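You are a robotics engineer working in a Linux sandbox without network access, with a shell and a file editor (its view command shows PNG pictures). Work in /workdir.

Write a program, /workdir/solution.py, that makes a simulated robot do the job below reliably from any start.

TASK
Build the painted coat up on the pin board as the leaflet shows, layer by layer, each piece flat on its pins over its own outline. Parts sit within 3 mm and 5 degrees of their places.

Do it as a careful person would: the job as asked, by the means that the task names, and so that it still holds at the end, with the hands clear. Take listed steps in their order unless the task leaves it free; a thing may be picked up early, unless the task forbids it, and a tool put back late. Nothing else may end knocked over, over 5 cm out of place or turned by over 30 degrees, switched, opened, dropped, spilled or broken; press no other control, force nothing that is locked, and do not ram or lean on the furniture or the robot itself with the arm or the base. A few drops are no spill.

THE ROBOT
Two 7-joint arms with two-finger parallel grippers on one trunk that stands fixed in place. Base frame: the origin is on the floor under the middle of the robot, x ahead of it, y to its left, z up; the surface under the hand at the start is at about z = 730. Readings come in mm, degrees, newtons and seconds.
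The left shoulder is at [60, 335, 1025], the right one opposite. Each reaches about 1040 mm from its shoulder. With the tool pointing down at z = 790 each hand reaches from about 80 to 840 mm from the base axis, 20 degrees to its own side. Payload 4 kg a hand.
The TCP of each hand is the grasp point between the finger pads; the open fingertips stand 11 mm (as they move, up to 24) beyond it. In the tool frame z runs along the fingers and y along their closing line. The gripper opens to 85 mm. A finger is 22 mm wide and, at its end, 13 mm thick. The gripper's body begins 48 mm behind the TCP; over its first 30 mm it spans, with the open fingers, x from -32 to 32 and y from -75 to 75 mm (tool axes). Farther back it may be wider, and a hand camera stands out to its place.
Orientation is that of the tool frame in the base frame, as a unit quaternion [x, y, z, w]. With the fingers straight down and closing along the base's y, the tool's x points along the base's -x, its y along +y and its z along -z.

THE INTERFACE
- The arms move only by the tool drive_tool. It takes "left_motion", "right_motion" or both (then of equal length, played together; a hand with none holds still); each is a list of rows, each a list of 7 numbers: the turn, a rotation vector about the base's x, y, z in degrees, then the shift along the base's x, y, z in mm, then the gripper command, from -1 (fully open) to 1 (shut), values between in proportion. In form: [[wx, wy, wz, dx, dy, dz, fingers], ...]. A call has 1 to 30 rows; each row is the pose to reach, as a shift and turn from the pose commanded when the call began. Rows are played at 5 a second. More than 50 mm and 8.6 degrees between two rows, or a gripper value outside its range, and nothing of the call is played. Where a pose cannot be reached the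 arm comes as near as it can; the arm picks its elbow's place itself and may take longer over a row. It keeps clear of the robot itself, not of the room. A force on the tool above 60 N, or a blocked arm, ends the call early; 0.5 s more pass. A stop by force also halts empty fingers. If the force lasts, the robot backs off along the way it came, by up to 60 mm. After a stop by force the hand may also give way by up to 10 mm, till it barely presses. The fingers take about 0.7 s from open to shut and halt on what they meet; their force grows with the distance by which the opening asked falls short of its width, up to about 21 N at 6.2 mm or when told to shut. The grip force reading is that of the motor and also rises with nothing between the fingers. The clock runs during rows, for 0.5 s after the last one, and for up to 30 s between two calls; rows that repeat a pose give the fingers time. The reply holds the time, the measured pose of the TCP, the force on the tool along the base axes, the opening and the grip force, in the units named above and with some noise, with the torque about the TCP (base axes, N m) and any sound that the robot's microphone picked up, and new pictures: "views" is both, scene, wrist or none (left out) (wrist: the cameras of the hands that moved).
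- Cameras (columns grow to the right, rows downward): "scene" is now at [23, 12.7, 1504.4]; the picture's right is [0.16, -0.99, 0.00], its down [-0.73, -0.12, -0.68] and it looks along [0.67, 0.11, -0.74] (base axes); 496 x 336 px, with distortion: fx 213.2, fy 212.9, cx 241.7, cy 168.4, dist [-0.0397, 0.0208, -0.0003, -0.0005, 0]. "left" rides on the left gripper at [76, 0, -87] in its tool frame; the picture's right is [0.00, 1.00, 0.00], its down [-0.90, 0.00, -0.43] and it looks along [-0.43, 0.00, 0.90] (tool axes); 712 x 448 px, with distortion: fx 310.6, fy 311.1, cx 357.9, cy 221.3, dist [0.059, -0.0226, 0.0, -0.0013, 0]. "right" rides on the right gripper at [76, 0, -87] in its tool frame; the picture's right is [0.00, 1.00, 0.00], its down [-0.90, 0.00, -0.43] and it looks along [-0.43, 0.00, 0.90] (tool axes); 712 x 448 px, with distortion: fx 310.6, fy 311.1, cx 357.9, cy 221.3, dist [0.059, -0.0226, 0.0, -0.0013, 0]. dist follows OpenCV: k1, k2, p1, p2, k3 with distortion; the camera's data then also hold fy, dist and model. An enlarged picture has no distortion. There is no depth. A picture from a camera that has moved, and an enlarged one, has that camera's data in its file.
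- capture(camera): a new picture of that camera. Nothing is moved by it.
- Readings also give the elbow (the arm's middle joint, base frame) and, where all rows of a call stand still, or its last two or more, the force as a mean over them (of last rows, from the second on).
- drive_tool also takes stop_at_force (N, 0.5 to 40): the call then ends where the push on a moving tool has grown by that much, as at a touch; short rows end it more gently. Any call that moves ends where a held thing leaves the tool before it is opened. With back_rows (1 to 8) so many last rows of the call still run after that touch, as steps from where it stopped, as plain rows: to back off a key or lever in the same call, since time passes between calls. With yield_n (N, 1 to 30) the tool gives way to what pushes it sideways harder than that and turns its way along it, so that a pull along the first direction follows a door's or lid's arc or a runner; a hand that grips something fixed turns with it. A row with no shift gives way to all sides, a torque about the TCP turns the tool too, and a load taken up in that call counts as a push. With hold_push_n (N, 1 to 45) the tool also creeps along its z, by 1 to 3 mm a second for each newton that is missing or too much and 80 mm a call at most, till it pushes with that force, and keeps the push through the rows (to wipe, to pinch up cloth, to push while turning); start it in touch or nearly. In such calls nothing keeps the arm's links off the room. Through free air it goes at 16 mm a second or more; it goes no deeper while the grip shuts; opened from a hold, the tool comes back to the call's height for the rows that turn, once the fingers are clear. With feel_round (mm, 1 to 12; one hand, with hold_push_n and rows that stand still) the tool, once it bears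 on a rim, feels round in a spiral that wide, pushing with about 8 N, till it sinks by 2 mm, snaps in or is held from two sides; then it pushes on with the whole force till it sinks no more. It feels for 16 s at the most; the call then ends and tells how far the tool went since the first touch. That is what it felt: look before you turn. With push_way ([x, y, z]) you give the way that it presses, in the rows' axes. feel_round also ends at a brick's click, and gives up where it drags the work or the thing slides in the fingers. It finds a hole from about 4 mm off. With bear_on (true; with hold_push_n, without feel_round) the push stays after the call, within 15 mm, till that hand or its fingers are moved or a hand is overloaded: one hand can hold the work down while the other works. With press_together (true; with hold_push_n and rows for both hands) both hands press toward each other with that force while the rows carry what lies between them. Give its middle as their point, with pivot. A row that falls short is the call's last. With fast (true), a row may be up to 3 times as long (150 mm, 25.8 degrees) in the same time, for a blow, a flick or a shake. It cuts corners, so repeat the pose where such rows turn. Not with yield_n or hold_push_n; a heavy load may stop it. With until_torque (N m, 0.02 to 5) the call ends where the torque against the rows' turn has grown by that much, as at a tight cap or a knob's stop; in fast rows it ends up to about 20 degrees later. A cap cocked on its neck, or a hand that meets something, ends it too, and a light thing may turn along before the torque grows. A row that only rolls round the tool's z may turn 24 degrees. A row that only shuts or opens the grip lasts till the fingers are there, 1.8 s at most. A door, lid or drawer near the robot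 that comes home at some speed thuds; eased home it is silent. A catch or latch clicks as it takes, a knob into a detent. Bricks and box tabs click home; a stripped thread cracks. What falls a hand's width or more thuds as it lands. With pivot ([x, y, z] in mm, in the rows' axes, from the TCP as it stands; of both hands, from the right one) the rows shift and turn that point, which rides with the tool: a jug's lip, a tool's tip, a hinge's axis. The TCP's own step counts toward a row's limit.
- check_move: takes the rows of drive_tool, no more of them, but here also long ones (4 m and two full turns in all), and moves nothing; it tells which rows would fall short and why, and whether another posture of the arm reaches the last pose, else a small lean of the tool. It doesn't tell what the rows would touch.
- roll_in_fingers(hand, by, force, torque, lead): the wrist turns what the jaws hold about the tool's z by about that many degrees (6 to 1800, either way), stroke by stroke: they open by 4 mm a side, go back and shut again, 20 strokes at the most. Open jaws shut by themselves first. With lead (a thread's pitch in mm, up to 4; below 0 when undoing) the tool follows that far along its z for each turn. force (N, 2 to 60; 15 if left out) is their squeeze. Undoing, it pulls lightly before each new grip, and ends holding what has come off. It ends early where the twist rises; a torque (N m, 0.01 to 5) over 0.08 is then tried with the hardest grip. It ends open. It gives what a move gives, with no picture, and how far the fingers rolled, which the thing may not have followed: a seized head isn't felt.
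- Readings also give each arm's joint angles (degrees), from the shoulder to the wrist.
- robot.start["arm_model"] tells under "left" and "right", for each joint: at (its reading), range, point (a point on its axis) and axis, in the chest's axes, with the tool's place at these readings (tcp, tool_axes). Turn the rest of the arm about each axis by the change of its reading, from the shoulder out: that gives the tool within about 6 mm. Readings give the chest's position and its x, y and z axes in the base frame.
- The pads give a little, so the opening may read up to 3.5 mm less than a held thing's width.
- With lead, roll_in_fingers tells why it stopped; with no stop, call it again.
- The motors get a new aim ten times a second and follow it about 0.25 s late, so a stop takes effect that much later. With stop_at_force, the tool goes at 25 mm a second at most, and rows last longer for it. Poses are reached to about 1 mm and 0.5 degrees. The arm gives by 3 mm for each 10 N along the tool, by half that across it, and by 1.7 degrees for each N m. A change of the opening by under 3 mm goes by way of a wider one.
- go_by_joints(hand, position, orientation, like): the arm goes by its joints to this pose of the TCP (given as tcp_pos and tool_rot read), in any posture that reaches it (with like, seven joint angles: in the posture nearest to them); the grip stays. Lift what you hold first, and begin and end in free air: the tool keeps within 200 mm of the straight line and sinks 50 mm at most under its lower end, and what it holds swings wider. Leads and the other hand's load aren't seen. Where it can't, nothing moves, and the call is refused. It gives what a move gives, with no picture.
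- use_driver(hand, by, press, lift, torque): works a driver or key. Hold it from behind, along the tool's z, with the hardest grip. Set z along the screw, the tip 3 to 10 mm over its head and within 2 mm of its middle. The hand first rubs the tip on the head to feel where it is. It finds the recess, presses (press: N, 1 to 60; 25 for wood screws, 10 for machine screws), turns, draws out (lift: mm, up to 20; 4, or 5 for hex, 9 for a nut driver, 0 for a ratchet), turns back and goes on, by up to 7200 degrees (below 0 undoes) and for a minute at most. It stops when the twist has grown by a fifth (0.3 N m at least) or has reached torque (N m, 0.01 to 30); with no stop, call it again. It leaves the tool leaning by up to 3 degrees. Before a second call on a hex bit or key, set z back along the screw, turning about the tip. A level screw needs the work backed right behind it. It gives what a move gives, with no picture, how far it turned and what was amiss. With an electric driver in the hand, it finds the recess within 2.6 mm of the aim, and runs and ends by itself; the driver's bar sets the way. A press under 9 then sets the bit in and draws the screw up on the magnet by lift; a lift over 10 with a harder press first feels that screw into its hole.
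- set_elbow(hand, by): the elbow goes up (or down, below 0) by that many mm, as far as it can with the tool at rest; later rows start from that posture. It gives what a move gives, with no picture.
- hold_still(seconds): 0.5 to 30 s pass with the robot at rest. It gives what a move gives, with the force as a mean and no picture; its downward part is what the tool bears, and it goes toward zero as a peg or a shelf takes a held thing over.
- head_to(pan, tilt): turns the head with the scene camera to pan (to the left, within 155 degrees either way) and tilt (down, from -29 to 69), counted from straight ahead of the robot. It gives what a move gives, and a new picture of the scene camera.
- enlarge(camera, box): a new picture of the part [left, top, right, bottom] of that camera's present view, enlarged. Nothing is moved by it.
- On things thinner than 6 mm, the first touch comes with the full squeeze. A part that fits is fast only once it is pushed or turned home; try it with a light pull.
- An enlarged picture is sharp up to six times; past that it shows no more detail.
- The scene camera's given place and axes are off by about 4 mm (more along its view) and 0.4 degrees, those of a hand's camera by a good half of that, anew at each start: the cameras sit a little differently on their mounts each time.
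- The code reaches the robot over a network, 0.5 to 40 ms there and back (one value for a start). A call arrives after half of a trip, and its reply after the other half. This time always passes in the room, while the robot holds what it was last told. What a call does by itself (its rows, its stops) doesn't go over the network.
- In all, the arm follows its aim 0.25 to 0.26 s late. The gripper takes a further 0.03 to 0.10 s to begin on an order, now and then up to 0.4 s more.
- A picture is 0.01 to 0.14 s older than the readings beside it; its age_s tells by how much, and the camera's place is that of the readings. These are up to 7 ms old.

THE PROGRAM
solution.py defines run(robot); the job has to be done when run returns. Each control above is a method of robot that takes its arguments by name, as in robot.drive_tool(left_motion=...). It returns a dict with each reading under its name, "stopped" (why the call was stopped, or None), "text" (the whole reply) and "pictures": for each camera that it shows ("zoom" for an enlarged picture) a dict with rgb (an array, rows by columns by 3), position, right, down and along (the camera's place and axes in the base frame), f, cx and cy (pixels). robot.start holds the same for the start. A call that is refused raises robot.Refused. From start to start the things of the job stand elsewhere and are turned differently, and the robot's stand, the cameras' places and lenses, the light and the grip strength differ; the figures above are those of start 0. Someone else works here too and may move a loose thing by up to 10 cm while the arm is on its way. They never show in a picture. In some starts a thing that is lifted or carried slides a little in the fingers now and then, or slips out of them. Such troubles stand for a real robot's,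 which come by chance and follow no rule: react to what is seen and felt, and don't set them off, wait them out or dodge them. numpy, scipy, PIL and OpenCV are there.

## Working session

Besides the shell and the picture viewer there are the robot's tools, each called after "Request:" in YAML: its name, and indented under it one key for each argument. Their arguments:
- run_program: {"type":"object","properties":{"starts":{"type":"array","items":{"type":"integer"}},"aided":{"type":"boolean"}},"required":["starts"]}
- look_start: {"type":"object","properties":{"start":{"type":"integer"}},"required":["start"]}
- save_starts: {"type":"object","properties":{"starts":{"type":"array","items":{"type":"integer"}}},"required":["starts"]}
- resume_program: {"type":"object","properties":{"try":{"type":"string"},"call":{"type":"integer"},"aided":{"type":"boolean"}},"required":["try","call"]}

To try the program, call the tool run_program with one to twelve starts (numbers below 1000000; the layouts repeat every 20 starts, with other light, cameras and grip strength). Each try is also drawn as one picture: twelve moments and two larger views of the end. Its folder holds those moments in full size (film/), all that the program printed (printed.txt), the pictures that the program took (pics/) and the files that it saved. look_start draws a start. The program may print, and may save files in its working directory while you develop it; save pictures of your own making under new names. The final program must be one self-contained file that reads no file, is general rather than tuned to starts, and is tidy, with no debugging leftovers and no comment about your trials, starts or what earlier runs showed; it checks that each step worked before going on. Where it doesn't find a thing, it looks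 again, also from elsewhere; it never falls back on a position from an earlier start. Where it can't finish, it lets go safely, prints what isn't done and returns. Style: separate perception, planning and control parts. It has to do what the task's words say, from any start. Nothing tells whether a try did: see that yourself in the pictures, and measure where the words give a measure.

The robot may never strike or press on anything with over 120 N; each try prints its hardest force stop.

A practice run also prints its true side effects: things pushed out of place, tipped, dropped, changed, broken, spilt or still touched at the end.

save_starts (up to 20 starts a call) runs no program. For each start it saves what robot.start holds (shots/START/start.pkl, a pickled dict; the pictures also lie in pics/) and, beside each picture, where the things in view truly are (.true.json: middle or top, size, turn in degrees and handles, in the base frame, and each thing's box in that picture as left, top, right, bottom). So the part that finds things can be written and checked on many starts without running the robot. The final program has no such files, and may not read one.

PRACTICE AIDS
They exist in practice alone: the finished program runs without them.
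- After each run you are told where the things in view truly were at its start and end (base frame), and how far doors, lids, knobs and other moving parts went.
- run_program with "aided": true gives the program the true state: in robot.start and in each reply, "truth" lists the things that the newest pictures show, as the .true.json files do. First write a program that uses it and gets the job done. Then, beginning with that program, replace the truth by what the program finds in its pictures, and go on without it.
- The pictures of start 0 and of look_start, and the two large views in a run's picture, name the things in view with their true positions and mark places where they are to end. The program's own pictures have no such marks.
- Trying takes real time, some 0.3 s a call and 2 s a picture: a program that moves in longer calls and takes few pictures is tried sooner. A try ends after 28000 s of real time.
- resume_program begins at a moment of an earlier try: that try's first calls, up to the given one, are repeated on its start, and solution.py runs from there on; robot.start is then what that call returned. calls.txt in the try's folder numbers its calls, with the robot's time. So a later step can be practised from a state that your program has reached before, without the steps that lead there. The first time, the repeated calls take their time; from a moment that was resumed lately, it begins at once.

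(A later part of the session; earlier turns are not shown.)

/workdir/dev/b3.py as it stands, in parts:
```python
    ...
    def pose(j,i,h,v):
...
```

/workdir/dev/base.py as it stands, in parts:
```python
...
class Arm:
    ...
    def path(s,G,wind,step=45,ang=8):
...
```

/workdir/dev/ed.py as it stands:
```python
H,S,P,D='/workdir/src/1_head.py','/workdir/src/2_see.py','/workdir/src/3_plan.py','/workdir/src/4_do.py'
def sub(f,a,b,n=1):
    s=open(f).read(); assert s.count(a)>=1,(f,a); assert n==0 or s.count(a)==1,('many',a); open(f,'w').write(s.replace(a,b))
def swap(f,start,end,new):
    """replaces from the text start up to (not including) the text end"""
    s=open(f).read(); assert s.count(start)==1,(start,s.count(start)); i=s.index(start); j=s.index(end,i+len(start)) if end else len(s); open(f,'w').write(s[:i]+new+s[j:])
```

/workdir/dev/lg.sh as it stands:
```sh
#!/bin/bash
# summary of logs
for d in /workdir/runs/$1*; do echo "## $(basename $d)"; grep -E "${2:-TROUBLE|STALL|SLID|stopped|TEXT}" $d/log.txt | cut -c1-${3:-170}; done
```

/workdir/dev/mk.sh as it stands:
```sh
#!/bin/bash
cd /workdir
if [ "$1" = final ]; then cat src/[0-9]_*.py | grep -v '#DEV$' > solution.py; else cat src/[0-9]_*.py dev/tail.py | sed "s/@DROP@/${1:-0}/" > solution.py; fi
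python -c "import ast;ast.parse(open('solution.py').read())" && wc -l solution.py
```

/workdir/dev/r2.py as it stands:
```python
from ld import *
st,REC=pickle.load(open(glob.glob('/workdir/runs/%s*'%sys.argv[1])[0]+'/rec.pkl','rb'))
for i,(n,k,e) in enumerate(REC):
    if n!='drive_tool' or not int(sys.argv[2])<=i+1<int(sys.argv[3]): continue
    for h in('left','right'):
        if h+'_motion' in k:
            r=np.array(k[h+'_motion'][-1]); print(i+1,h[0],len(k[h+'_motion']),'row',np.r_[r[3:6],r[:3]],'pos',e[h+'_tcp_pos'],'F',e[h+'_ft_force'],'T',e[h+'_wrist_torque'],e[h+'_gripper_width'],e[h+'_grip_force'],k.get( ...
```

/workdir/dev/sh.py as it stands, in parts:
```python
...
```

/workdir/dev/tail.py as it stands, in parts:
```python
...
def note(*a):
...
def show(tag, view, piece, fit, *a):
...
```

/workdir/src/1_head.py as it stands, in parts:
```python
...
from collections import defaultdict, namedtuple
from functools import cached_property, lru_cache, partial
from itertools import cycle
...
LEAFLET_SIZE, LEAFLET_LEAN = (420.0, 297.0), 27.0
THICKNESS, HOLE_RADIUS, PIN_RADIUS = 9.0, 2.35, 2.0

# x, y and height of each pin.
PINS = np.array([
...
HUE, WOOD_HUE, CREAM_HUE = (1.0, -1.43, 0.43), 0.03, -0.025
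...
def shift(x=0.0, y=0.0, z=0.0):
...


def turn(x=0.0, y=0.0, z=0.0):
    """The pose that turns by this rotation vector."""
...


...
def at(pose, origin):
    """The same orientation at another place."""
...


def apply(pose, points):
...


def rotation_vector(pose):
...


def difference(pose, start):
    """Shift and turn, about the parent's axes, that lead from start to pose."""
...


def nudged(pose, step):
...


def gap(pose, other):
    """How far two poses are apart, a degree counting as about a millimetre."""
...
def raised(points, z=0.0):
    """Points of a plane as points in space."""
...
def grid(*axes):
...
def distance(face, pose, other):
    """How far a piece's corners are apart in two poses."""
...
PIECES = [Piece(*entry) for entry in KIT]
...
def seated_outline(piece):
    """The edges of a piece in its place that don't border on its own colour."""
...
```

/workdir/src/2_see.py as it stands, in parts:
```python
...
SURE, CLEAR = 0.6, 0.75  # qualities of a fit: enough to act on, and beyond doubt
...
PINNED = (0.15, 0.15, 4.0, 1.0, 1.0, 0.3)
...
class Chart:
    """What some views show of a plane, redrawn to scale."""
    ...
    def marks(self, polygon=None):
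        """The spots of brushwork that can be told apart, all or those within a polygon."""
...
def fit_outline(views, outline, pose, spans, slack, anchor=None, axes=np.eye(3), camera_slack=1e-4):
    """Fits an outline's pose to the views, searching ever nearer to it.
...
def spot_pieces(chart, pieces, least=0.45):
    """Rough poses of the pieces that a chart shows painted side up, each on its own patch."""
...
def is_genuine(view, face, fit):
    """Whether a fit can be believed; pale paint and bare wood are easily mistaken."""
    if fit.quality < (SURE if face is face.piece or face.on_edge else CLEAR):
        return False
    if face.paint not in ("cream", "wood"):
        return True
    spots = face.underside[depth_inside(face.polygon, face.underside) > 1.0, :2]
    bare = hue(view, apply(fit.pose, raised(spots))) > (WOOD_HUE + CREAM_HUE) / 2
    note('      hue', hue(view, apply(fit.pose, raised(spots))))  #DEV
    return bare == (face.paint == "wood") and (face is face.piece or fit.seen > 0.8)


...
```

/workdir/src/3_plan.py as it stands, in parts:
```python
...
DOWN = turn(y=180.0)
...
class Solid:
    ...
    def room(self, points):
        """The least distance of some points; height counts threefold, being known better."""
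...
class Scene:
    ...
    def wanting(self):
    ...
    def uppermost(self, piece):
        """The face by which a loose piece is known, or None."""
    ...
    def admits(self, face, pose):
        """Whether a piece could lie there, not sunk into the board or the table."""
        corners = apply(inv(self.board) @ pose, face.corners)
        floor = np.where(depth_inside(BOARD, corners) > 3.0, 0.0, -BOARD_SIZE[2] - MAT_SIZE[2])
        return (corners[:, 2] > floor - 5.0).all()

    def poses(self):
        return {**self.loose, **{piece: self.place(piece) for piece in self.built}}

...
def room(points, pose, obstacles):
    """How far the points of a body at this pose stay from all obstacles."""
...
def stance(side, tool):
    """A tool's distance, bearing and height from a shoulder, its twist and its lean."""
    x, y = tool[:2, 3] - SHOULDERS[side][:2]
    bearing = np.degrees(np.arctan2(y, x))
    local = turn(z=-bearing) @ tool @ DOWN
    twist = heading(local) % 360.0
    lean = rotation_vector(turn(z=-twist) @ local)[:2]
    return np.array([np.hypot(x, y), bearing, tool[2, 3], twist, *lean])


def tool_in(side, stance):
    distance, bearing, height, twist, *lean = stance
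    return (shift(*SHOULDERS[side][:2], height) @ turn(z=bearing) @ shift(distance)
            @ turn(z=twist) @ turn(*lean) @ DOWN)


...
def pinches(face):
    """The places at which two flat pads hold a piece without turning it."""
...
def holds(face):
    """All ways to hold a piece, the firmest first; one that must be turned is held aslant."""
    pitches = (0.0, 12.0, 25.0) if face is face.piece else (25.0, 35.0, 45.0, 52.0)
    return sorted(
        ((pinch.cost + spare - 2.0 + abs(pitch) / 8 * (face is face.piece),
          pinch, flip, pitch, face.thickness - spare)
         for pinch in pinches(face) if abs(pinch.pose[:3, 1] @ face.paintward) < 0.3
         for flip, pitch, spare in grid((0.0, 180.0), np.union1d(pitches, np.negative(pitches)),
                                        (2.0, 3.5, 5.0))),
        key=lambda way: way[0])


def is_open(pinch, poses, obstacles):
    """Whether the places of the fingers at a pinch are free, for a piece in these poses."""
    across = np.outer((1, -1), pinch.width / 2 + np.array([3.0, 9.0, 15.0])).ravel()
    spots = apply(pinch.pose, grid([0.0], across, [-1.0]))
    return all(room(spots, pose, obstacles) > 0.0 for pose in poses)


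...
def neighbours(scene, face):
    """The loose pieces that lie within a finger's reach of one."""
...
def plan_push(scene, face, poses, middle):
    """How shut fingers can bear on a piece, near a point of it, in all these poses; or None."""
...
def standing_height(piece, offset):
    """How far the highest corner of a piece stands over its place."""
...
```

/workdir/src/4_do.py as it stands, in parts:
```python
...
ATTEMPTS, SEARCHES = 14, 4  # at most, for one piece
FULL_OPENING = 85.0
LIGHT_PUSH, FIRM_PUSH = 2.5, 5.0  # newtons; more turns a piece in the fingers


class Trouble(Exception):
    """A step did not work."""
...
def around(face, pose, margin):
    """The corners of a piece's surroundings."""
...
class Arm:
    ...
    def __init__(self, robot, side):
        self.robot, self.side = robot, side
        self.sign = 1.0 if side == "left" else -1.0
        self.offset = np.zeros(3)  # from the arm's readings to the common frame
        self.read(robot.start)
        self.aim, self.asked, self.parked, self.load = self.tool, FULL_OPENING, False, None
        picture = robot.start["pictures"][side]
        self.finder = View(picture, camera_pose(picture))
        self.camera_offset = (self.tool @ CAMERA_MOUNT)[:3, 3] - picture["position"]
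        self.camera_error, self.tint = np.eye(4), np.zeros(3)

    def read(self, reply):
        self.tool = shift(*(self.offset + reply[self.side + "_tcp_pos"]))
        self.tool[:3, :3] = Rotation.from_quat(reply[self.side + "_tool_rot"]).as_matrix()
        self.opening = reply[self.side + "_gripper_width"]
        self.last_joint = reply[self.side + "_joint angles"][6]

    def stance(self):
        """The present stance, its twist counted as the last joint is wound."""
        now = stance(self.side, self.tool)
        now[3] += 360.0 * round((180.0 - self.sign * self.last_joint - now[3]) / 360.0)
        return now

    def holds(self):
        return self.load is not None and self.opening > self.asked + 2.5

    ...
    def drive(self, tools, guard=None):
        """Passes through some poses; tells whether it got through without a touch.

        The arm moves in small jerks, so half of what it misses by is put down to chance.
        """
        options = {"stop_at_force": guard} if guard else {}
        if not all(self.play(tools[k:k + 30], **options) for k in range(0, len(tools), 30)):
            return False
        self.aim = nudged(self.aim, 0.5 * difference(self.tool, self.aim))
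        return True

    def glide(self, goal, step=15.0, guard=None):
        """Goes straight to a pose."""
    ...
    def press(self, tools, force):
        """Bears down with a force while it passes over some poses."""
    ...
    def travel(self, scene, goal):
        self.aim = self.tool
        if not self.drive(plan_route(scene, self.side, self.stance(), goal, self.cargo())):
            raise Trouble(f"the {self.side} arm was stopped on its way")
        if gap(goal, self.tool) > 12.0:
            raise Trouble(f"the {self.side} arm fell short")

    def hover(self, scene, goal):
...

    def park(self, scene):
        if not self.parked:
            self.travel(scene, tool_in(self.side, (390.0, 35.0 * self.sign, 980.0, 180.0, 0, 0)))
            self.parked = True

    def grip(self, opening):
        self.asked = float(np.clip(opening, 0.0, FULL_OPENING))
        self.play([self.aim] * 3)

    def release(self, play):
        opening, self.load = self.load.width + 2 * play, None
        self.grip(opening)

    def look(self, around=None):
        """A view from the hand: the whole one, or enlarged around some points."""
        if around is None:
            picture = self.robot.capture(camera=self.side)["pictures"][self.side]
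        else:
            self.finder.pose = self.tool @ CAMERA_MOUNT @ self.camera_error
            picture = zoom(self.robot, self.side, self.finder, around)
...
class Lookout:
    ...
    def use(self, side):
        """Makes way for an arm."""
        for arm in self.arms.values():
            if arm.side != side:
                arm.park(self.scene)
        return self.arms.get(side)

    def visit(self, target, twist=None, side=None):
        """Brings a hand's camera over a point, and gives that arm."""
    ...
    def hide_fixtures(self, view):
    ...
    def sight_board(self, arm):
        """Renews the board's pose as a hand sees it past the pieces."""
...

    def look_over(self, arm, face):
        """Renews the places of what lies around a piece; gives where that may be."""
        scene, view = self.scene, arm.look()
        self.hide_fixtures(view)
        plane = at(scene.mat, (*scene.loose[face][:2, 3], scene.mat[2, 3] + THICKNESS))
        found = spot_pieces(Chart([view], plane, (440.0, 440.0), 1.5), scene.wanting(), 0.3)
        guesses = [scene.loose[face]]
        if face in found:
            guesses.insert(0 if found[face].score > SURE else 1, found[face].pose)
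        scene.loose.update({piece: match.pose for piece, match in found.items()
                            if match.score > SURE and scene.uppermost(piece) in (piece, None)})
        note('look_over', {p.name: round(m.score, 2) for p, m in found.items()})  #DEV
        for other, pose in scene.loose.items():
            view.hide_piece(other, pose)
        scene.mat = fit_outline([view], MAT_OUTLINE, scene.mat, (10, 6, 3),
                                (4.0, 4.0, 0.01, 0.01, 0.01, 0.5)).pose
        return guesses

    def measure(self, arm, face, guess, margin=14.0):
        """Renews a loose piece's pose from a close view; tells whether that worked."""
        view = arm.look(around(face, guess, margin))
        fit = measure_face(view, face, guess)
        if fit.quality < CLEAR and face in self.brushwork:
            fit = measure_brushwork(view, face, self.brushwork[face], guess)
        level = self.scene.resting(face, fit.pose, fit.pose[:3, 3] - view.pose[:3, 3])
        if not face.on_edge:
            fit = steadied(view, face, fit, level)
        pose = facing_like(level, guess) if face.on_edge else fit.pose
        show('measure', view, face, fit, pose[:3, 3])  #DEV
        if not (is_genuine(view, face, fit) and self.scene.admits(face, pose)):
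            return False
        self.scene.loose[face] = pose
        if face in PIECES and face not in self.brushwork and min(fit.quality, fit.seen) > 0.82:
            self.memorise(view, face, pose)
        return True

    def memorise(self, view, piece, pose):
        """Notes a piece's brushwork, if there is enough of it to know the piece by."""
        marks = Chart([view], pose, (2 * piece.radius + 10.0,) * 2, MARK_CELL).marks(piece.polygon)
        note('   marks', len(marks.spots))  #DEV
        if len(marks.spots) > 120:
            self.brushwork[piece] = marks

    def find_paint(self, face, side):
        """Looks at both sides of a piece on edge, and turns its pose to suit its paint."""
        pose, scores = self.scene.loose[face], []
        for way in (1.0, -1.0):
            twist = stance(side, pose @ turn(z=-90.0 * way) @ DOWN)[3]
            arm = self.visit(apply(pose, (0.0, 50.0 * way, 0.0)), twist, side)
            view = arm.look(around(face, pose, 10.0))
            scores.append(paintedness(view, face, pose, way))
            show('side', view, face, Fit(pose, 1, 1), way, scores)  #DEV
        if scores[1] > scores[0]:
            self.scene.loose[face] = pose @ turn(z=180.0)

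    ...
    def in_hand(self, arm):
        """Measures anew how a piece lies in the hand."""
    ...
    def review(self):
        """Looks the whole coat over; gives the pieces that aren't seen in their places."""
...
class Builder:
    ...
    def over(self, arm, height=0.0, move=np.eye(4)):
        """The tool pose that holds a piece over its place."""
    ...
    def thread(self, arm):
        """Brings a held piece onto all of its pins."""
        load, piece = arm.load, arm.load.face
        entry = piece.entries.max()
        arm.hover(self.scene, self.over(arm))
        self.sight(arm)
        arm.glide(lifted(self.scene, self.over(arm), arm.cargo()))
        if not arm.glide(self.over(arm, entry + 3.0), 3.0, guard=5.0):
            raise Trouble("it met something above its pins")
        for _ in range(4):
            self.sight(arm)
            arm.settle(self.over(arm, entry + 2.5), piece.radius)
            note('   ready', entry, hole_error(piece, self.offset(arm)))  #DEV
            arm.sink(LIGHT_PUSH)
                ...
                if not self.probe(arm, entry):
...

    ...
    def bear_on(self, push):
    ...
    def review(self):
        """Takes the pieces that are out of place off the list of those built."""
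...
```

```bash
cd /workdir && sed -n '/===== belt 6/,/===== belt ties 0/p' runs/021_start21/log.txt | grep -v -E "steadied|sink" | cut -c1-200 | tail -n +9; cd dev; python r2.py 021_start21 548 575; python sh.py 021_start21 4 400 96 97 109 119 145 147 148 150 152 154 156 157
```

```text
[583] ===== belt 7
[586] look_over {}
[587]    measure #160 belt q 0.98 seen 1.00 [505.42 -23.42 788.82] tilt 2.6 [505.42 -23.42 788.82]
[587]       hue -0.12
[587]    marks 33
[589]    board #161  q 0.98 seen 0.28 [480.27 -22.55 750.23] tilt 0.0 [-0.18 -0.23 -0.08 -0.01  0.   -0.  ]
[590]    placed #162 belt q 0.93 seen 1.00 [504.68 -22.76 785.72] tilt 0.6 [-0.24 -0.12 -0.59  0.6  -0.07  0.95] 0.88
[590] ===== belt ties 0
548 r 10 row [  0.02  -0.05 -13.51  -0.    -0.13  -0.09] pos [529.7, -119.0, 773.3] F [1.1, 0.6, -0.6] T [-0.01, -0.01, 0.01] 24.5 0.1 4.0 False
549 r 3 row [0. 0. 0. 0. 0. 0.] pos [529.7, -118.9, 773.3] F [-0.7, 0.4, 0.7] T [-0.02, -0.03, 0.01] 13.1 33.7 None False
551 r 10 row [ 0.18  0.25 67.5   0.07 -0.1   0.06] pos [529.5, -119.1, 841.1] F [-0.8, 0.2, -0.1] T [-0.02, 0.0, 0.01] 13.1 33.6 None False
552 r 10 row [-24.91  94.1   -5.21 -27.3    8.35 -33.61] pos [504.7, -25.0, 835.8] F [-0.7, -0.1, -0.4] T [-0.01, 0.01, 0.0] 13.1 32.9 None False
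555 r 1 row [0.03 0.3  0.12 0.22 0.16 0.37] pos [504.7, -25.0, 836.0] F [-1.2, 0.2, 0.2] T [-0.03, 0.05, 0.02] 13.1 33.2 None False
556 r 5 row [ -0.02   0.15 -14.02   0.05   0.05   0.18] pos [504.6, -24.3, 822.1] F [0.3, 0.6, -0.2] T [0.0, 0.0, 0.0] 13.1 32.8 5.0 False
559 r 1 row [ 0.29 -1.81 -2.7  -2.01  0.11  0.08] pos [505.0, -26.0, 819.5] F [0.1, -0.4, 0.1] T [-0.01, 0.0, -0.02] 13.1 33.9 None False
560 r 8 row [0. 0. 0. 0. 0. 0.] pos [505.4, -26.0, 811.3] F [0.1, 0.6, -0.4] T [0.0, -0.01, 0.0] 13.1 33.3 None False
561 r 8 row [0. 0. 0. 0. 0. 0.] pos [505.2, -25.9, 807.3] F [-1.1, -0.2, 1.8] T [-0.01, 0.03, -0.01] 13.1 33.1 None False
562 r 8 row [0. 0. 0. 0. 0. 0.] pos [505.2, -25.8, 807.3] F [0.2, 0.6, 3.5] T [-0.02, 0.01, 0.01] 13.1 33.2 None False
564 r 12 row [-0.23 -4.33  0.   -2.69 -0.09  0.13] pos [505.2, -27.5, 806.6] F [0.4, 3.7, 4.6] T [0.03, 0.0, -0.03] 13.1 32.0 None False
565 r 8 row [0. 0. 0. 0. 0. 0.] pos [505.1, -27.6, 806.6] F [0.5, 3.8, 5.2] T [0.05, 0.01, -0.03] 13.1 32.3 None False
567 r 12 row [ 0.07 -0.53  0.   -2.75 -0.21  0.08] pos [505.1, -27.0, 806.2] F [0.5, 5.3, 5.0] T [0.07, 0.05, -0.02] 13.1 32.6 None False
568 r 8 row [ 0.  0.  0.  0.  0. -0.] pos [505.1, -27.1, 806.2] F [0.5, 5.9, 4.6] T [0.1, -0.01, 0.02] 13.1 33.0 None False
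570 r 12 row [ 0.34  0.85  0.   -1.93 -0.21 -0.21] pos [505.2, -26.5, 805.8] F [-0.9, 4.6, 2.4] T [0.06, 0.01, -0.01] 13.1 32.6 None False
571 r 8 row [ 0.  0.  0. -0.  0.  0.] pos [505.3, -26.6, 805.8] F [-1.3, 4.3, 4.8] T [0.03, 0.06, 0.03] 13.1 32.8 None False
572 r 3 row [ 0.  0.  0. -0.  0.  0.] pos [505.3, -26.5, 805.8] F [0.1, -0.3, 0.6] T [0.01, 0.0, 0.0] 18.0 0.0 None False
573 r 4 row [ 0.16  3.66 26.91  0.13 -0.22  0.4 ] pos [506.0, -26.4, 830.2] F [-0.2, 0.1, 0.0] T [0.02, 0.0, 0.01] 18.0 0.1 None False
574 r 6 row [-24.81  -0.8   73.57  20.84   2.15   3.31] pos [480.5, -27.5, 904.1] F [-0.3, 0.1, 0.1] T [-0.02, 0.01, 0.0] 18.0 0.2 None False
```

View /workdir/dev/a.png

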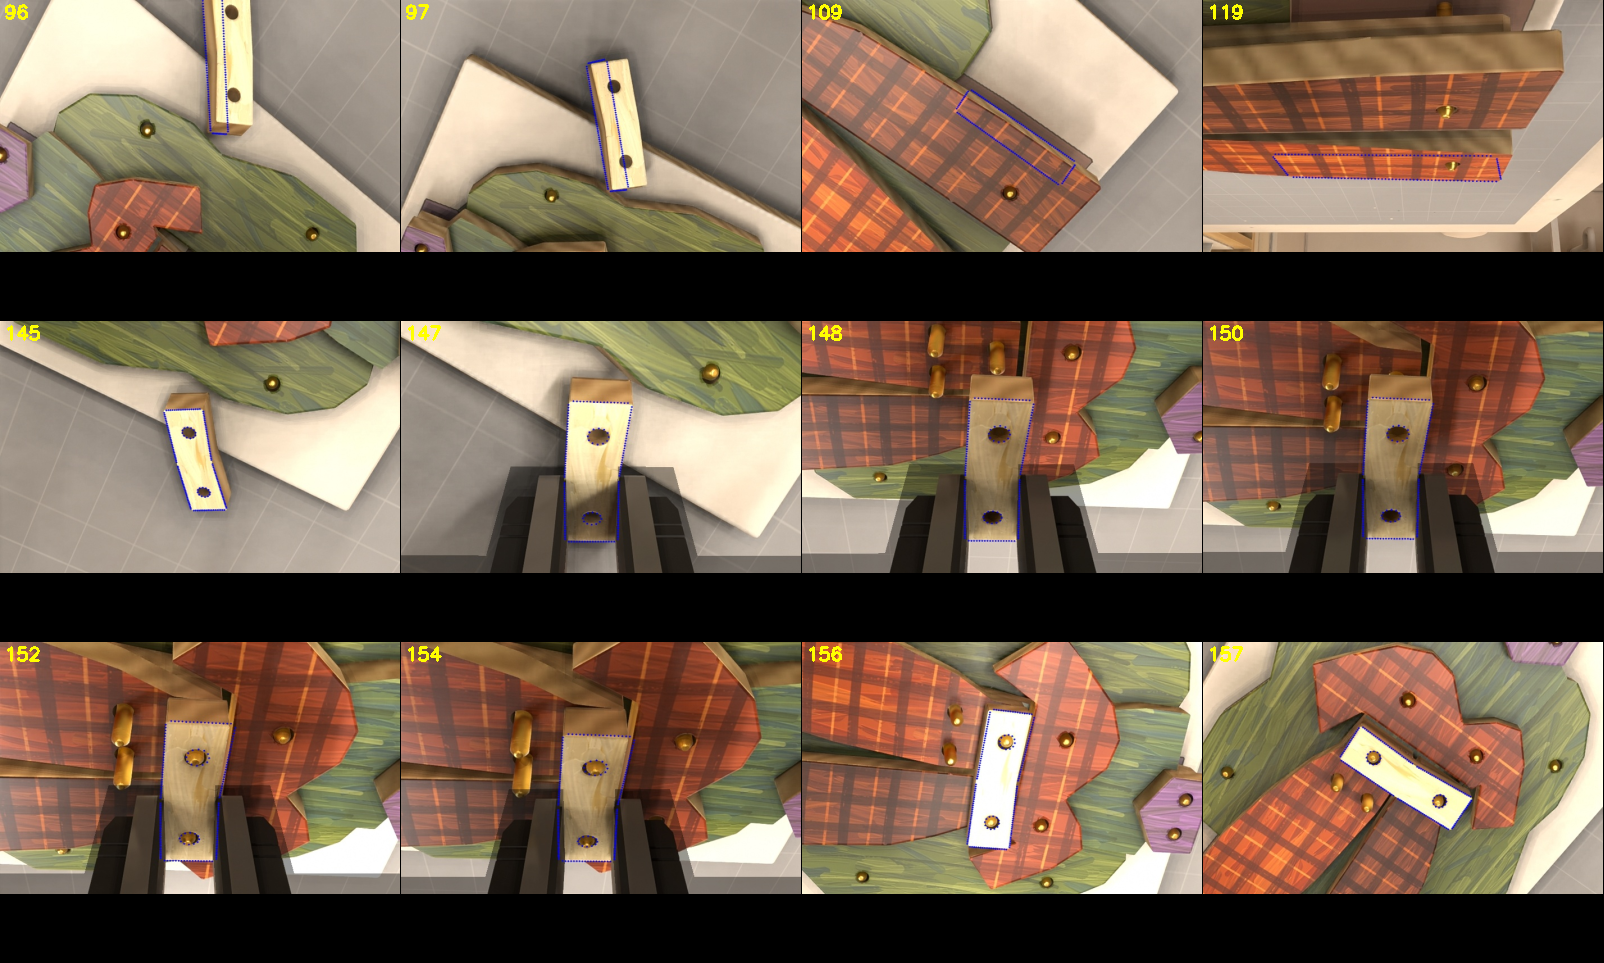

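```bash
cd /workdir && for r in 018 019 020 021; do dev/lg.sh $r "DOWN .* [12] \[|SLID|pressed|STALL" 150; done | cut -c1-150 | head -90; grep -h "placed" runs/0{18,20,21}*/log.txt | awk '{print $NF}' | sort -n | tail -12 | tr '\n' ' '
```

```text
## 018_start20
[186]    STALL collar 0 11.0 11.02
[193]    DOWN collar 1 [ 0.6  -0.07 -0.3  -0.2  -0.35 -0.2 ]
[296]    STALL belt 0 11.0 10.66
## 018_start22
[179]    STALL bodice 0 11.0 11.01
[212]    STALL collar 0 11.0 10.7
## 018_start24
[206]    in_hand #50 chestnut skirt panel q 0.70 seen 0.81 [ 378.04 -256.67  812.95] tilt 1.3 [-0.19 -0.17 -0.39 -0.41  1.33  0.08] 36.8 SLID
[212]    in_hand #53 chestnut skirt panel q 0.85 seen 0.81 [394.25 -96.35 799.79] tilt 1.2 [ 0.45  0.11 -0.03 -0.16 -1.16 -0.19] 36.8 SLID
[279]    in_hand #70 belt q 0.35 seen 0.76 [ 599.13 -406.32  815.38] tilt 5.3 [ 0.01 -1.24  0.65  4.27  3.4   3.39] 46.5 SLID
[298]    in_hand #73 belt q 0.65 seen 0.63 [440.54   4.3  813.69] tilt 7.2 [ 0.59 -0.64 -0.24 -6.19  3.52  0.46] 13.7 SLID
[300]    in_hand #74 belt q 0.88 seen 0.63 [ 453.28 -119.22  812.7 ] tilt 7.4 [-0.57  1.03  1.4   6.48 -3.27  0.24] 13.7 SLID
## 018_start25
[42]    in_hand #4 left sleeve q 0.81 seen 0.70 [451.38  71.91 812.8 ] tilt 1.0 [ 0.01  0.29  0.09 -0.86 -0.82  0.  ] 44.1 SLID
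[115]    in_hand #23 underlayer q 0.68 seen 0.78 [409.55 169.38 813.81] tilt 0.7 [-0.98  0.21  0.04  0.52  0.51 -0.29] 45.4 SLID
[191]    STALL collar 0 11.0 9.93
[247]    in_hand #61 brown skirt panel q 0.75 seen 0.69 [392.18  10.39 813.78] tilt 3.2 [-1.23 -0.09  0.38 -0.52 -3.27 -0.17] 33.5 SLID
[278]    in_hand #69 belt q 0.64 seen 0.48 [ 615.4  -267.2   816.19] tilt 12.9 [  -0.43    0.22   -3.39  -43.61  -10.18 -173.75] 14.1 SLID
[327]    in_hand #82 belt ties q 0.77 seen 0.78 [410.15  43.59 814.35] tilt 2.0 [-1.86 -0.24  1.2   0.44 -1.93  0.08] 25.4 SLID
[333]    STALL belt ties 0 11.0 13.28
[346]    DOWN belt ties 1 [-0.16 -0.15  0.92  0.27  0.11  0.19]
## 019_start21
[67]    in_hand #10 left sleeve q 0.90 seen 0.67 [500.12  21.58 771.9 ] tilt 0.5 [-0.42  0.08 -1.33 -0.15  0.31 -0.06] 44.3 SLID
## 019_start37
## 020_start21
[114]    in_hand #23 right sleeve q 0.93 seen 0.68 [495.55 -60.69 771.82] tilt 0.4 [-0.56 -0.   -0.55 -0.08 -0.6  -0.07] 45.5 SLID
[211]    in_hand #44 bodice q 0.80 seen 0.51 [540.55 -86.41 766.34] tilt 20.5 [ 0.69 -2.17  0.9   0.62  0.14  0.78] 39.1 SLID
[228]    DOWN bodice 1 [ 0.5   0.43  3.1   0.05 -0.15 -0.2 ]
[231]    DOWN bodice 2 [ 0.31  0.52  3.16  0.09 -0.04 -0.12]
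## 020_start23
[70]    in_hand #11 left sleeve q 0.86 seen 0.68 [600.07  22.73 772.25] tilt 0.6 [-0.59 -0.17 -0.74 -0.15 -0.24 -0.14] 44.7 SLID
## 020_start26
## 020_start37
[132]    in_hand #24 right sleeve q 0.93 seen 0.68 [396.08 -60.92 772.37] tilt 0.5 [-0.54 -0.33 -0.56  0.13 -0.44 -0.02] 45.3 SLID
[174]    in_hand #33 underlayer q 0.75 seen 0.63 [375.31  68.23 758.03] tilt 24.7 [ 0.05  1.54  0.57 -4.66  0.08  0.1 ] 45.5 SLID
[177]    in_hand #34 underlayer q 0.75 seen 0.63 [375.29 -19.09 813.15] tilt 1.3 [-0.13  0.04 -0.31 -1.24  0.14 -0.12] 45.5 SLID
[181]    in_hand #36 underlayer q 0.75 seen 0.62 [375.1  -19.21 799.14] tilt 0.3 [ 0.04 -0.02  0.28  0.11  0.03  0.01] 45.5 SLID
## 021_start21
[330]    in_hand #71 chestnut skirt panel q 0.81 seen 0.82 [444.45   3.38 814.51] tilt 0.7 [-0.25 -0.08  0.07  0.24 -0.53 -0.15] 37.0 SLID
[557]    in_hand #150 belt q 0.88 seen 0.59 [504.66 -16.78 802.85] tilt 2.2 [-0.38  2.16  2.37  1.82 -0.08  0.02] 13.1 SLID
[563]    in_hand #152 belt q 0.86 seen 0.57 [505.08 -14.63 792.41] tilt 2.8 [-0.1   4.34  4.62  2.66  0.09 -0.27] 13.1 SLID
[565]    DOWN belt 1 [-2.48  0.08  4.96  0.12  0.44  0.12]
[566]    in_hand #153 belt q 0.86 seen 0.56 [504.88 -15.86 792.79] tilt 3.2 [-0.11  1.2   1.52  2.75  0.22 -0.07] 13.1 SLID
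[568]    DOWN belt 2 [-3.56  0.03  5.58  0.22  0.66  0.09]
[569]    in_hand #154 belt q 0.89 seen 0.55 [504.52 -16.35 791.99] tilt 2.6 [-0.43 -0.37  0.1   1.93  0.21  0.22] 13.1 SLID
## 021_start23
[41]    in_hand #3 left sleeve q 0.92 seen 0.71 [549.98 335.41 745.91] tilt 6.6 [-0.06  0.14  0.62  0.75  0.54 -0.64] 44.1 SLID
[125]    in_hand #25 right sleeve q 0.82 seen 0.80 [596.7  -61.76 813.92] tilt 0.9 [-0.21  0.15 -1.07  0.03  1.37  0.27] 44.4 SLID
## 021_start26
[41]    in_hand #3 left sleeve q 0.91 seen 0.72 [391.36 427.61 746.44] tilt 1.2 [-0.17 -0.17  0.08 -0.92  0.66  0.85] 44.0 SLID
[125]    in_hand #22 right sleeve q 0.86 seen 0.73 [444.8   37.62 812.26] tilt 0.8 [-0.97  0.17 -0.71  0.06 -0.59  0.15] 45.5 SLID
[175]    in_hand #34 underlayer q 0.75 seen 0.64 [426.83  79.69 814.44] tilt 0.9 [ 0.42  0.19  0.05 -0.67  0.01  0.16] 45.2 SLID
[179]    in_hand #36 underlayer q 0.75 seen 0.67 [425.08  81.31 799.42] tilt 0.2 [ 0.14  0.04  0.1  -0.09 -0.31  0.03] 45.2 SLID
[407]    in_hand #88 brown skirt panel q 0.75 seen 0.72 [388.16  61.77 813.46] tilt 0.5 [-0.81  0.25  0.22  0.38  0.29  0.03] 34.2 SLID
[411]    in_hand #90 brown skirt panel q 0.75 seen 0.75 [391.79  60.9  798.99] tilt 0.3 [-0.13  0.01 -0.04  0.07  0.4  -0.04] 34.2 SLID
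[421]    in_hand #92 brown skirt panel q 0.71 seen 0.56 [390.93  61.02 786.18] tilt 8.2 [-0.   -0.43  5.7   0.07 -7.77 -0.23] 34.2 SLID
[423]    DOWN brown skirt panel 1 [ 0.78  0.84 -1.89  0.27 -0.03  0.16]
[434]    pressed 0.44
## 021_start37
[39]    in_hand #3 left sleeve q 0.93 seen 0.69 [401.62 337.06 745.48] tilt 7.2 [ 0.05  0.2   0.27  0.67 -0.65  1.1 ] 44.3 SLID
[233]    DOWN bodice 1 [-0.41  0.15  2.42 -0.    0.24  0.08]
[236]    DOWN bodice 2 [-0.33  0.09  2.42 -0.    0.24  0.09]
[291]    in_hand #65 collar q 0.72 seen 0.68 [ 520.12 -123.98  748.76] tilt 1.5 [ 1.44  2.3   2.8   1.15 -1.   -0.05] 28.1 SLID
[294]    in_hand #66 collar q 0.93 seen 0.70 [463.95 -27.04 812.21] tilt 2.0 [-3.4  -0.18 -3.09 -0.05  1.87  0.23] 28.1 SLID
1.8 1.82 1.86 2.12 2.28 2.44 2.52 2.59 2.71 3.02 3.18 7.36 
```

```bash
cd /workdir && cp -r src bak/src_021 && cat > dev/e23.py <<'E'
import sys; sys.path.insert(0,'/workdir/dev')
from ed import *
# lean counted from the shoulder's bearing
sub(P,'''    lean = rotation_vector(turn(z=-twist) @ local)[:2]
''','''    lean = rotation_vector(local @ turn(z=-twist))[:2]
''')
sub(P,'''            @ turn(z=twist) @ turn(*lean) @ DOWN)''','''            @ turn(*lean) @ turn(z=twist) @ DOWN)''')
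# posture
sub(D,'''FULL_OPENING = 85.0
''','''FULL_OPENING = 85.0
PARK_JOINTS = [-36.0, 16.0, 0.0, 101.0, 0.0, 63.0, 0.0]
''')
sub(D,'''        self.read(robot.start)
        self.aim, self.asked, self.parked, self.load = self.tool, FULL_OPENING, False, None
''','''        self.read(robot.start)
        self.aim, self.asked, self.load = self.tool, FULL_OPENING, None
        self.parked = self.fell_short = False
''')
sub(D,'''        self.last_joint = reply[self.side + "_joint angles"][6]
''','''        self.joints = reply[self.side + "_joint angles"]
''')
sub(D,'''self.sign * self.last_joint - now[3]''','''self.sign * self.joints[6] - now[3]''')
sub(D,'''    def holds(self):
''','''    def is_tangled(self):
        """Whether the wrist has flipped over, or the arm has run into a joint's limit."""
        return self.fell_short or abs(self.joints[4]) > 135.0

    def holds(self):
''')
sub(D,'''            return False
        self.aim = nudged(self.aim, 0.5 * difference(self.tool, self.aim))
        return True
''','''            return False
        if gap(self.tool, self.aim) > 12.0:
            self.aim, self.fell_short = self.tool, True
            return False
        self.aim = nudged(self.aim, 0.5 * difference(self.tool, self.aim))
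        return True
''')
sub(D,'''tells whether it got through without a touch.

        The arm''','''tells whether it got through them without a touch.

        The arm''')
sub(D,'''            raise Trouble(f"the {self.side} arm was stopped on its way")
        if gap(goal, self.tool) > 12.0:
            raise Trouble(f"the {self.side} arm fell short")
''','''            raise Trouble(f"the {self.side} arm did not get where it was sent")
''')
swap(D,'''    def park(self, scene):''','''    def grip(self''','''    def park(self, scene):
        goal = tool_in(self.side, (390.0, 35.0 * self.sign, 980.0, 180.0, 0.0, 0.0))
        if self.is_tangled():
            self.untangle(goal)
        if not self.parked:
            self.travel(scene, goal)
        self.parked = True

    def untangle(self, goal):
        """Goes up, and from there by the joints to a pose in the usual posture."""
        self.glide(at(self.tool, (*self.tool[:2, 3], goal[2, 3])))
        self.fell_short = False
        with suppress(self.robot.Refused):
            self.read(self.robot.go_by_joints(
                hand=self.side, position=goal[:3, 3].tolist(), like=PARK_JOINTS,
                orientation=Rotation.from_matrix(goal[:3, :3]).as_quat().tolist()))
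        note('untangled', self.joints, self.tool[:3, 3])  #DEV

''')
sub(H,'''from functools''','''from contextlib import suppress
from functools''')
sub(D,'''            if arm.side != side:
                arm.park(self.scene)''','''            if arm.side != side or arm.is_tangled():
                arm.park(self.scene)''')
# brushwork from the best view
sub(D,'''        if face in PIECES and face not in self.brushwork and min(fit.quality, fit.seen) > 0.82:
''','''        if face is face.piece and fit.quality > 0.7:
''')
sub(D,'''        """Notes a piece's brushwork, if there is enough of it to know the piece by."""
''','''        """Notes a piece's brushwork, if a view shows more of it than any before, and enough."""
''')
sub(D,'''        if len(marks.spots) > 120:
''','''        if len(marks.spots) > (len(self.brushwork[piece].spots) if piece in self.brushwork else 120):
''')
# pieces on edge
sub(S,'''    bare = hue(view, apply(fit.pose, raised(spots))) > (WOOD_HUE + CREAM_HUE) / 2
    note('      hue', hue(view, apply(fit.pose, raised(spots))))  #DEV
    return bare == (face.paint == "wood") and (face is face.piece or fit.seen > 0.8)
''','''    shade = hue(view, apply(fit.pose, raised(spots))) - (WOOD_HUE + CREAM_HUE) / 2
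    note('      hue', shade)  #DEV
    return shade < 0.0 if face.paint == "cream" else 0.0 < shade < 0.13 and fit.seen > 0.8
''')
swap(P,'''        """Whether a piece could lie there''','''    def poses(self)''','''        """Whether a piece could lie there, not sunk into the table or what stands on it."""
        corners = apply(pose, face.corners)
        core = np.r_[corners + 0.2 * (corners.mean(axis=0) - corners), [corners.mean(axis=0)]]
        return room(core + (0.0, 0.0, 3.5), np.eye(4), self.supports()) > 0.0

''')
sub(D,'''        if scores[1] > scores[0]:
''','''        if min(scores) > 0.1:
            del self.scene.loose[face]
            raise Trouble("it was taken for something else")
        if scores[1] > scores[0]:
''')
swap(P,'''    """All ways to hold a piece''','''def is_open''','''    """All ways to hold a piece, the firmest first; one that must be turned is held aslant."""
    ways = []
    for pinch in pinches(face):
        by_faces = abs(pinch.pose[:3, 1] @ face.paintward) > 0.3
        upright = face is face.piece or by_faces
        pitches = np.array((0.0, 12.0, 25.0) if upright else (25.0, 35.0, 45.0, 52.0))
        for flip, pitch, spare in grid((0.0, 180.0), np.union1d(pitches, -pitches), (2.0, 3.5, 5.0)):
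            cost = pinch.cost + spare - 2.0 + abs(pitch) / 8 * upright + 4.0 * by_faces
            ways.append((cost, pinch, flip, pitch, face.thickness - spare))
    return sorted(ways, key=lambda way: way[0])


''')
# a second face at the same place
swap(D,'''    def look_over(self, arm, face):''','''        note('look_over\'''','''    def look_over(self, arm, face):
        """Renews the places of what lies around a piece; gives faces and poses that it may have."""
        scene, view, piece = self.scene, arm.look(), face.piece
        self.hide_fixtures(view)
        plane = at(scene.mat, (*scene.loose[face][:2, 3], scene.mat[2, 3] + THICKNESS))
        found = spot_pieces(Chart([view], plane, (440.0, 440.0), 1.5), scene.wanting(), 0.3)
        guesses = [(face, scene.loose[face])]
        if piece in found:
            guesses.insert(0 if found[piece].score > SURE else 1, (piece, found[piece].pose))
        scene.loose.update({other: match.pose for other, match in found.items()
                            if match.score > SURE and scene.uppermost(other) in (other, None)})
''')
sub(D,'''        if not any(self.measure(arm, face, guess) for guess in self.look_over(arm, face)):
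            del scene.loose[face]
            return None
        for other in neighbours(scene, face):
''','''        if not any(self.measure(arm, *guess) for guess in self.look_over(arm, face)):
            scene.forget(piece)
            return None
        for other in neighbours(scene, scene.uppermost(piece)):
''')
sub(D,'''        self.scene.loose[face] = pose
        if face is face.piece and''','''        self.scene.forget(face.piece)
        self.scene.loose[face] = pose
        if face is face.piece and''')
sub(P,'''    def supports(self):''','''    def forget(self, piece):
        self.loose = {face: pose for face, pose in self.loose.items() if face.piece is not piece}

    def supports(self):''')
# heights on the pins
swap(D,'''    def inspect(self, arm, piece):''','''    def review(self):
        """Looks the whole''','''    def on_pins(self, arm):
        """Measures anew how a piece lies in the hand, given that it is on its pins."""
        load, piece = arm.load, arm.load.face
        place = self.scene.place(piece)
        view = arm.look(around(piece, arm.tool @ load.pose, 10.0))
        fit = measure_pinned([view], piece, place)
        show('on_pins', view, piece, fit, difference(fit.pose, place))  #DEV
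        if fit.quality > 0.5:
            load.pose = load.anchor = inv(arm.tool) @ fit.pose

    def inspect(self, arm, piece):
        """Measures how a piece sits on its pins, from more sides if it doesn't look to be home."""
        scene, views, fit = self.scene, [], None
        for twist in (None, 90.0, 270.0, 180.0):
            self.visit(scene.board[:3, 3], twist, arm.side)
            self.sight_board(arm)
            views.append(arm.look(around(piece, scene.place(piece), 12.0)))
            views[-1].pose = inv(scene.board) @ views[-1].pose
            fit = max((measure_pinned(some, piece, piece.place) for some in (views, views[-1:])),
                      key=lambda fit: fit.quality > 0.5)
            show('placed', views[-1], piece, fit, difference(fit.pose, piece.place), distance(piece, fit.pose, piece.place))  #DEV
            home = standing_height(piece, inv(piece.place) @ fit.pose) < SEATED
            if fit.quality > 0.5 and (home or len(views) > 2):
                scene.loose[piece] = scene.board @ fit.pose
                return
        scene.forget(piece)
        raise Trouble("it was not seen on its pins")

''')
sub(D,"scene, views, fit = self.scene, [], None","scene, views = self.scene, []")
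sub(S,'''def hue(view''','''def measure_pinned(views, piece, place):
    """The pose of a piece that is on its pins, and so can only be too high or aslant."""
    return max((fit_outline(views, seated_outline(piece), place @ shift(z=height),
                            (3.0, 2.0, 1.4, 1.0, 1.0), PINNED) for height in (0.0, 5.0)),
               key=lambda fit: fit.quality)


def hue(view''')
sub(D,'''            self.lookout.in_hand(arm)
            arm.press([self.over(arm, move=shift(*0.6''','''            self.lookout.on_pins(arm)
            arm.press([self.over(arm, move=shift(*0.6''')
sub(D,"        for _ in range(3):\n            note('   DOWN'","        for _ in range(2):\n            note('   DOWN'")
sub(D,'''LIGHT_PUSH, FIRM''','''SEATED = 2.5  # how high a piece in its place may look to stand
LIGHT_PUSH, FIRM''')
sub(D,"scene, slack = self.scene, 2.5","scene, slack = self.scene, SEATED")
swap(D,'''        poses = [scene.loose[piece] @ shift(z=1.0)''','''        note('   pressed''','''        for lift in (1.0, PIN_TIP + 0.8):  # beside the pins if there is room, else on their tips
            poses = [pose @ shift(z=lift) for pose in (scene.loose[piece], scene.place(piece))]
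            if push := plan_push(scene, piece, poses, piece.holes.mean(axis=0)):
                break
        else:
            raise Trouble("there is no room to press it down")
        arm = self.bear_on(push)
        height = arm.tool[2, 3] - push.tools[-1][2, 3]
''')
sub(H,'''THICKNESS, HOLE_RADIUS, PIN_RADIUS = 9.0, 2.35, 2.0
''','''THICKNESS, HOLE_RADIUS, PIN_RADIUS = 9.0, 2.35, 2.0
PIN_TIP = 2.0  # how far a pin stands out of the last piece on it
''')
E
python dev/e23.py && cat dev/t25.py && cd dev && python t25.py 2>&1 | tail -20
```

```text
from p20 import *
sc=scene_of(3)
for p in PIECES:
    for f in p.faces[1:]:
        sc.loose={f:shift(480,-250,738+f.thickness)@turn(z=30)}; t=time.time()
        g=plan_grasp(sc,f,SHOULDERS)
        if not g: print(p.name,'none'); continue
        r=letting_go(f,g.width,inv(g.tool)); P=r.tool@inv(g.tool)
        L=Load(f,g.width,inv(g.tool)); sc.loose={}; t1=time.time(); pl=plan_rest(sc,g.side,L)
        print('%-21s'%p.name,p.faces.index(f),'w %.1f cost %.1f pitch %.0f lean %.0f slant %.0f drop %.1f'%(g.width,g.cost,tilt(g.tool@DOWN),tilt(r.tool@DOWN),np.degrees(np.arccos(np.clip((P[:3,:3]@f.paintward)[2],-1,1))),apply(P,f.corners)[:,2].min()),pl is not None,round(t1-t,1),round(time.time()-t1,1))
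left sleeve           1 w 39.1 cost 3.5 pitch 52 lean 48 slant 80 drop 0.0 True 2.2 1.7
right sleeve          1 w 36.4 cost 3.7 pitch 52 lean 48 slant 80 drop 0.0 True 2.0 2.6
underlayer            1 w 44.4 cost 4.5 pitch 52 lean 48 slant 80 drop 0.0 True 1.1 2.3
bodice                1 w 50.0 cost 5.9 pitch 52 lean 48 slant 80 drop -0.0 True 1.1 2.8
collar                1 w 28.2 cost 6.3 pitch 45 lean 45 slant 90 drop 1.5 True 0.8 2.2
collar                2 w 28.2 cost 3.1 pitch 52 lean 8 slant 30 drop -0.0 True 0.3 3.7
chestnut skirt panel  1 w 37.4 cost 4.0 pitch 52 lean 48 slant 80 drop 0.0 True 2.7 2.9
brown skirt panel     1 w 33.7 cost 4.2 pitch 52 lean 48 slant 80 drop 0.0 True 3.1 2.6
belt                  1 w 13.8 cost 4.8 pitch 45 lean 65 slant 70 drop 0.0 True 1.9 2.8
belt                  2 w 46.8 cost 3.2 pitch 52 lean 8 slant 30 drop 0.3 True 0.2 3.6
belt ties             1 w 25.7 cost 3.5 pitch 52 lean 48 slant 80 drop 0.0 True 2.7 3.3
belt ties             2 w 9.0 cost 7.8 pitch 12 lean 20 slant 70 drop 0.0 True 1.6 3.0
```

```bash
cd /workdir && tail -18 runs/021_start37/calls.txt | cut -c1-120; cat > solution.py <<'E'
import numpy as np
from scipy.spatial.transform import Rotation
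def run(robot):
    s=robot.start; print(s['right_joint angles'], s['right_tcp_pos'], s['right_tool_rot'])
    dz=980-s['right_tcp_pos'][2]
    e=robot.drive_tool(right_motion=[[0,0,0,0,0,dz*(k+1)/9,0] for k in range(9)]); print(e['right_joint angles'], e['right_tcp_pos'])
    q=(Rotation.from_euler('z',-35+180,degrees=True)*Rotation.from_euler('y',180,degrees=True)).as_quat().tolist()
    try:
        e=robot.go_by_joints(hand='right',position=[60+390*np.cos(np.radians(35)),-335-390*np.sin(np.radians(35)),980.],orientation=q,like=[-36.0, 16.0, 0.0, 101.0, 0.0, 63.0, 0.0])
        print(e['text'])
    except robot.Refused as r: print('refused',r)
E
```

```text
347 676.8 s drive_tool
348 680.7 s drive_tool
349 682.1 s drive_tool
350 685.8 s drive_tool
351 686.5 s drive_tool
352 687.3 s drive_tool
353 694.2 s drive_tool
354 695.1 s drive_tool
355 695.2 s capture
356 696.0 s enlarge
357 702.5 s drive_tool
358 703.2 s drive_tool
359 706.0 s drive_tool
360 706.1 s capture
361 706.8 s enlarge
362 710.1 s drive_tool
363 710.9 s drive_tool
364 712.4 s drive_tool
```

Request:
resume_program:
  try: "021_start37"
  call: 364
  aided: true

```text
start 37: the program ran to its end; ended at 725 s after 2 calls; force stops 0; side effects: none; picture: runs/022_start37/film.png
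truly, at the start (base frame, mm): left olive sleeve middle [402.0, 338.0, 741.0], turned -39.0 degrees; right olive sleeve middle [370.0, 207.0, 742.0], turned -90.0 degrees; olive underlayer middle [370.0, 121.0, 742.0], turned -90.0 degrees; chestnut checked skirt panel middle [429.0, -160.0, 742.0], turned -76.0 degrees; brown checked skirt panel middle [330.0, -232.0, 742.0], turned -90.0 degrees; chestnut bodice middle [419.0, -350.0, 742.0], turned 106.0 degrees; violet collar middle [437.0, -249.0, 742.0], turned 21.0 degrees; cream belt ties middle [242.0, -341.0, 742.0], turned 158.0 degrees; cream belt middle [499.0, -383.0, 737.0], turned 9.0 degrees; pin board middle [380.0, -20.0, 763.0], turned -90.0 degrees; coat work mat middle [390.0, -20.0, 734.0], turned -90.0 degrees; coat leaflet middle [706.0, -105.0, 863.0], turned -97.0 degrees
truly, at the end (base frame, mm): left olive sleeve middle [417.0, 57.0, 751.0], turned -85.0 degrees; right olive sleeve middle [365.0, 122.0, 742.0], turned -106.0 degrees; olive underlayer middle [357.0, 63.0, 742.0], turned -91.0 degrees; chestnut checked skirt panel middle [429.0, -160.0, 742.0], turned -76.0 degrees; brown checked skirt panel middle [330.0, -232.0, 742.0], turned -90.0 degrees; chestnut bodice middle [428.0, -31.0, 754.0], turned -72.0 degrees; violet collar middle [443.0, -158.0, 751.0], turned -30.0 degrees; cream belt ties middle [242.0, -341.0, 742.0], turned 158.0 degrees; cream belt middle [499.0, -383.0, 737.0], turned 9.0 degrees; pan tray leaflet middle [756.0, 690.0, 1123.0], turned 90.0 degrees
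[96.3, 85.0, 112.7, 90.8, 95.8, -112.6, -175.1] [320.1, 105.6, 860.4] [0.997, 0.071, -0.001, 0.0]
[94.9, 79.4, 117.4, 86.1, 100.0, -117.7, -175.5] [319.5, 103.5, 927.2]
t: 725.3
left_tcp_pos: [379.1, 557.7, 985.5]
left_tool_rot: [0.955, 0.296, -0.003, 0.001]
left_ft_force: [-0.2, -0.3, -0.2]
left_wrist_torque: [-0.01, 0.01, -0.04]
left_gripper_width: 49.0
left_grip_force: 0.1
left_joint angles: [4.9, 20.0, 54.5, 101.8, -17.5, 67.5, 20.3]
left_elbow: [207.1, 327.4, 1417.9]
right_tcp_pos: [379.5, -558.4, 979.8]
right_tool_rot: [0.955, -0.298, -0.002, 0.002]
right_ft_force: [0.4, -0.1, -0.2]
right_wrist_torque: [-0.04, -0.03, 0.0]
right_gripper_width: 43.1
right_grip_force: 0.0
right_joint angles: [-35.4, 15.5, 0.2, 101.2, 0.3, 63.4, 0.7]
right_elbow: [148.9, -399.4, 1431.5]
chest position: [0.1, 0.1, 1025.0]
chest axes: [[1.0, 0.0, 0.0], [0.0, 1.0, 0.0], [0.0, 0.0, 1.0]]
head pan, tilt: [0.0, 55.1]
```

```bash
cd /workdir && dev/mk.sh 1
```

```text
1999 solution.py
```

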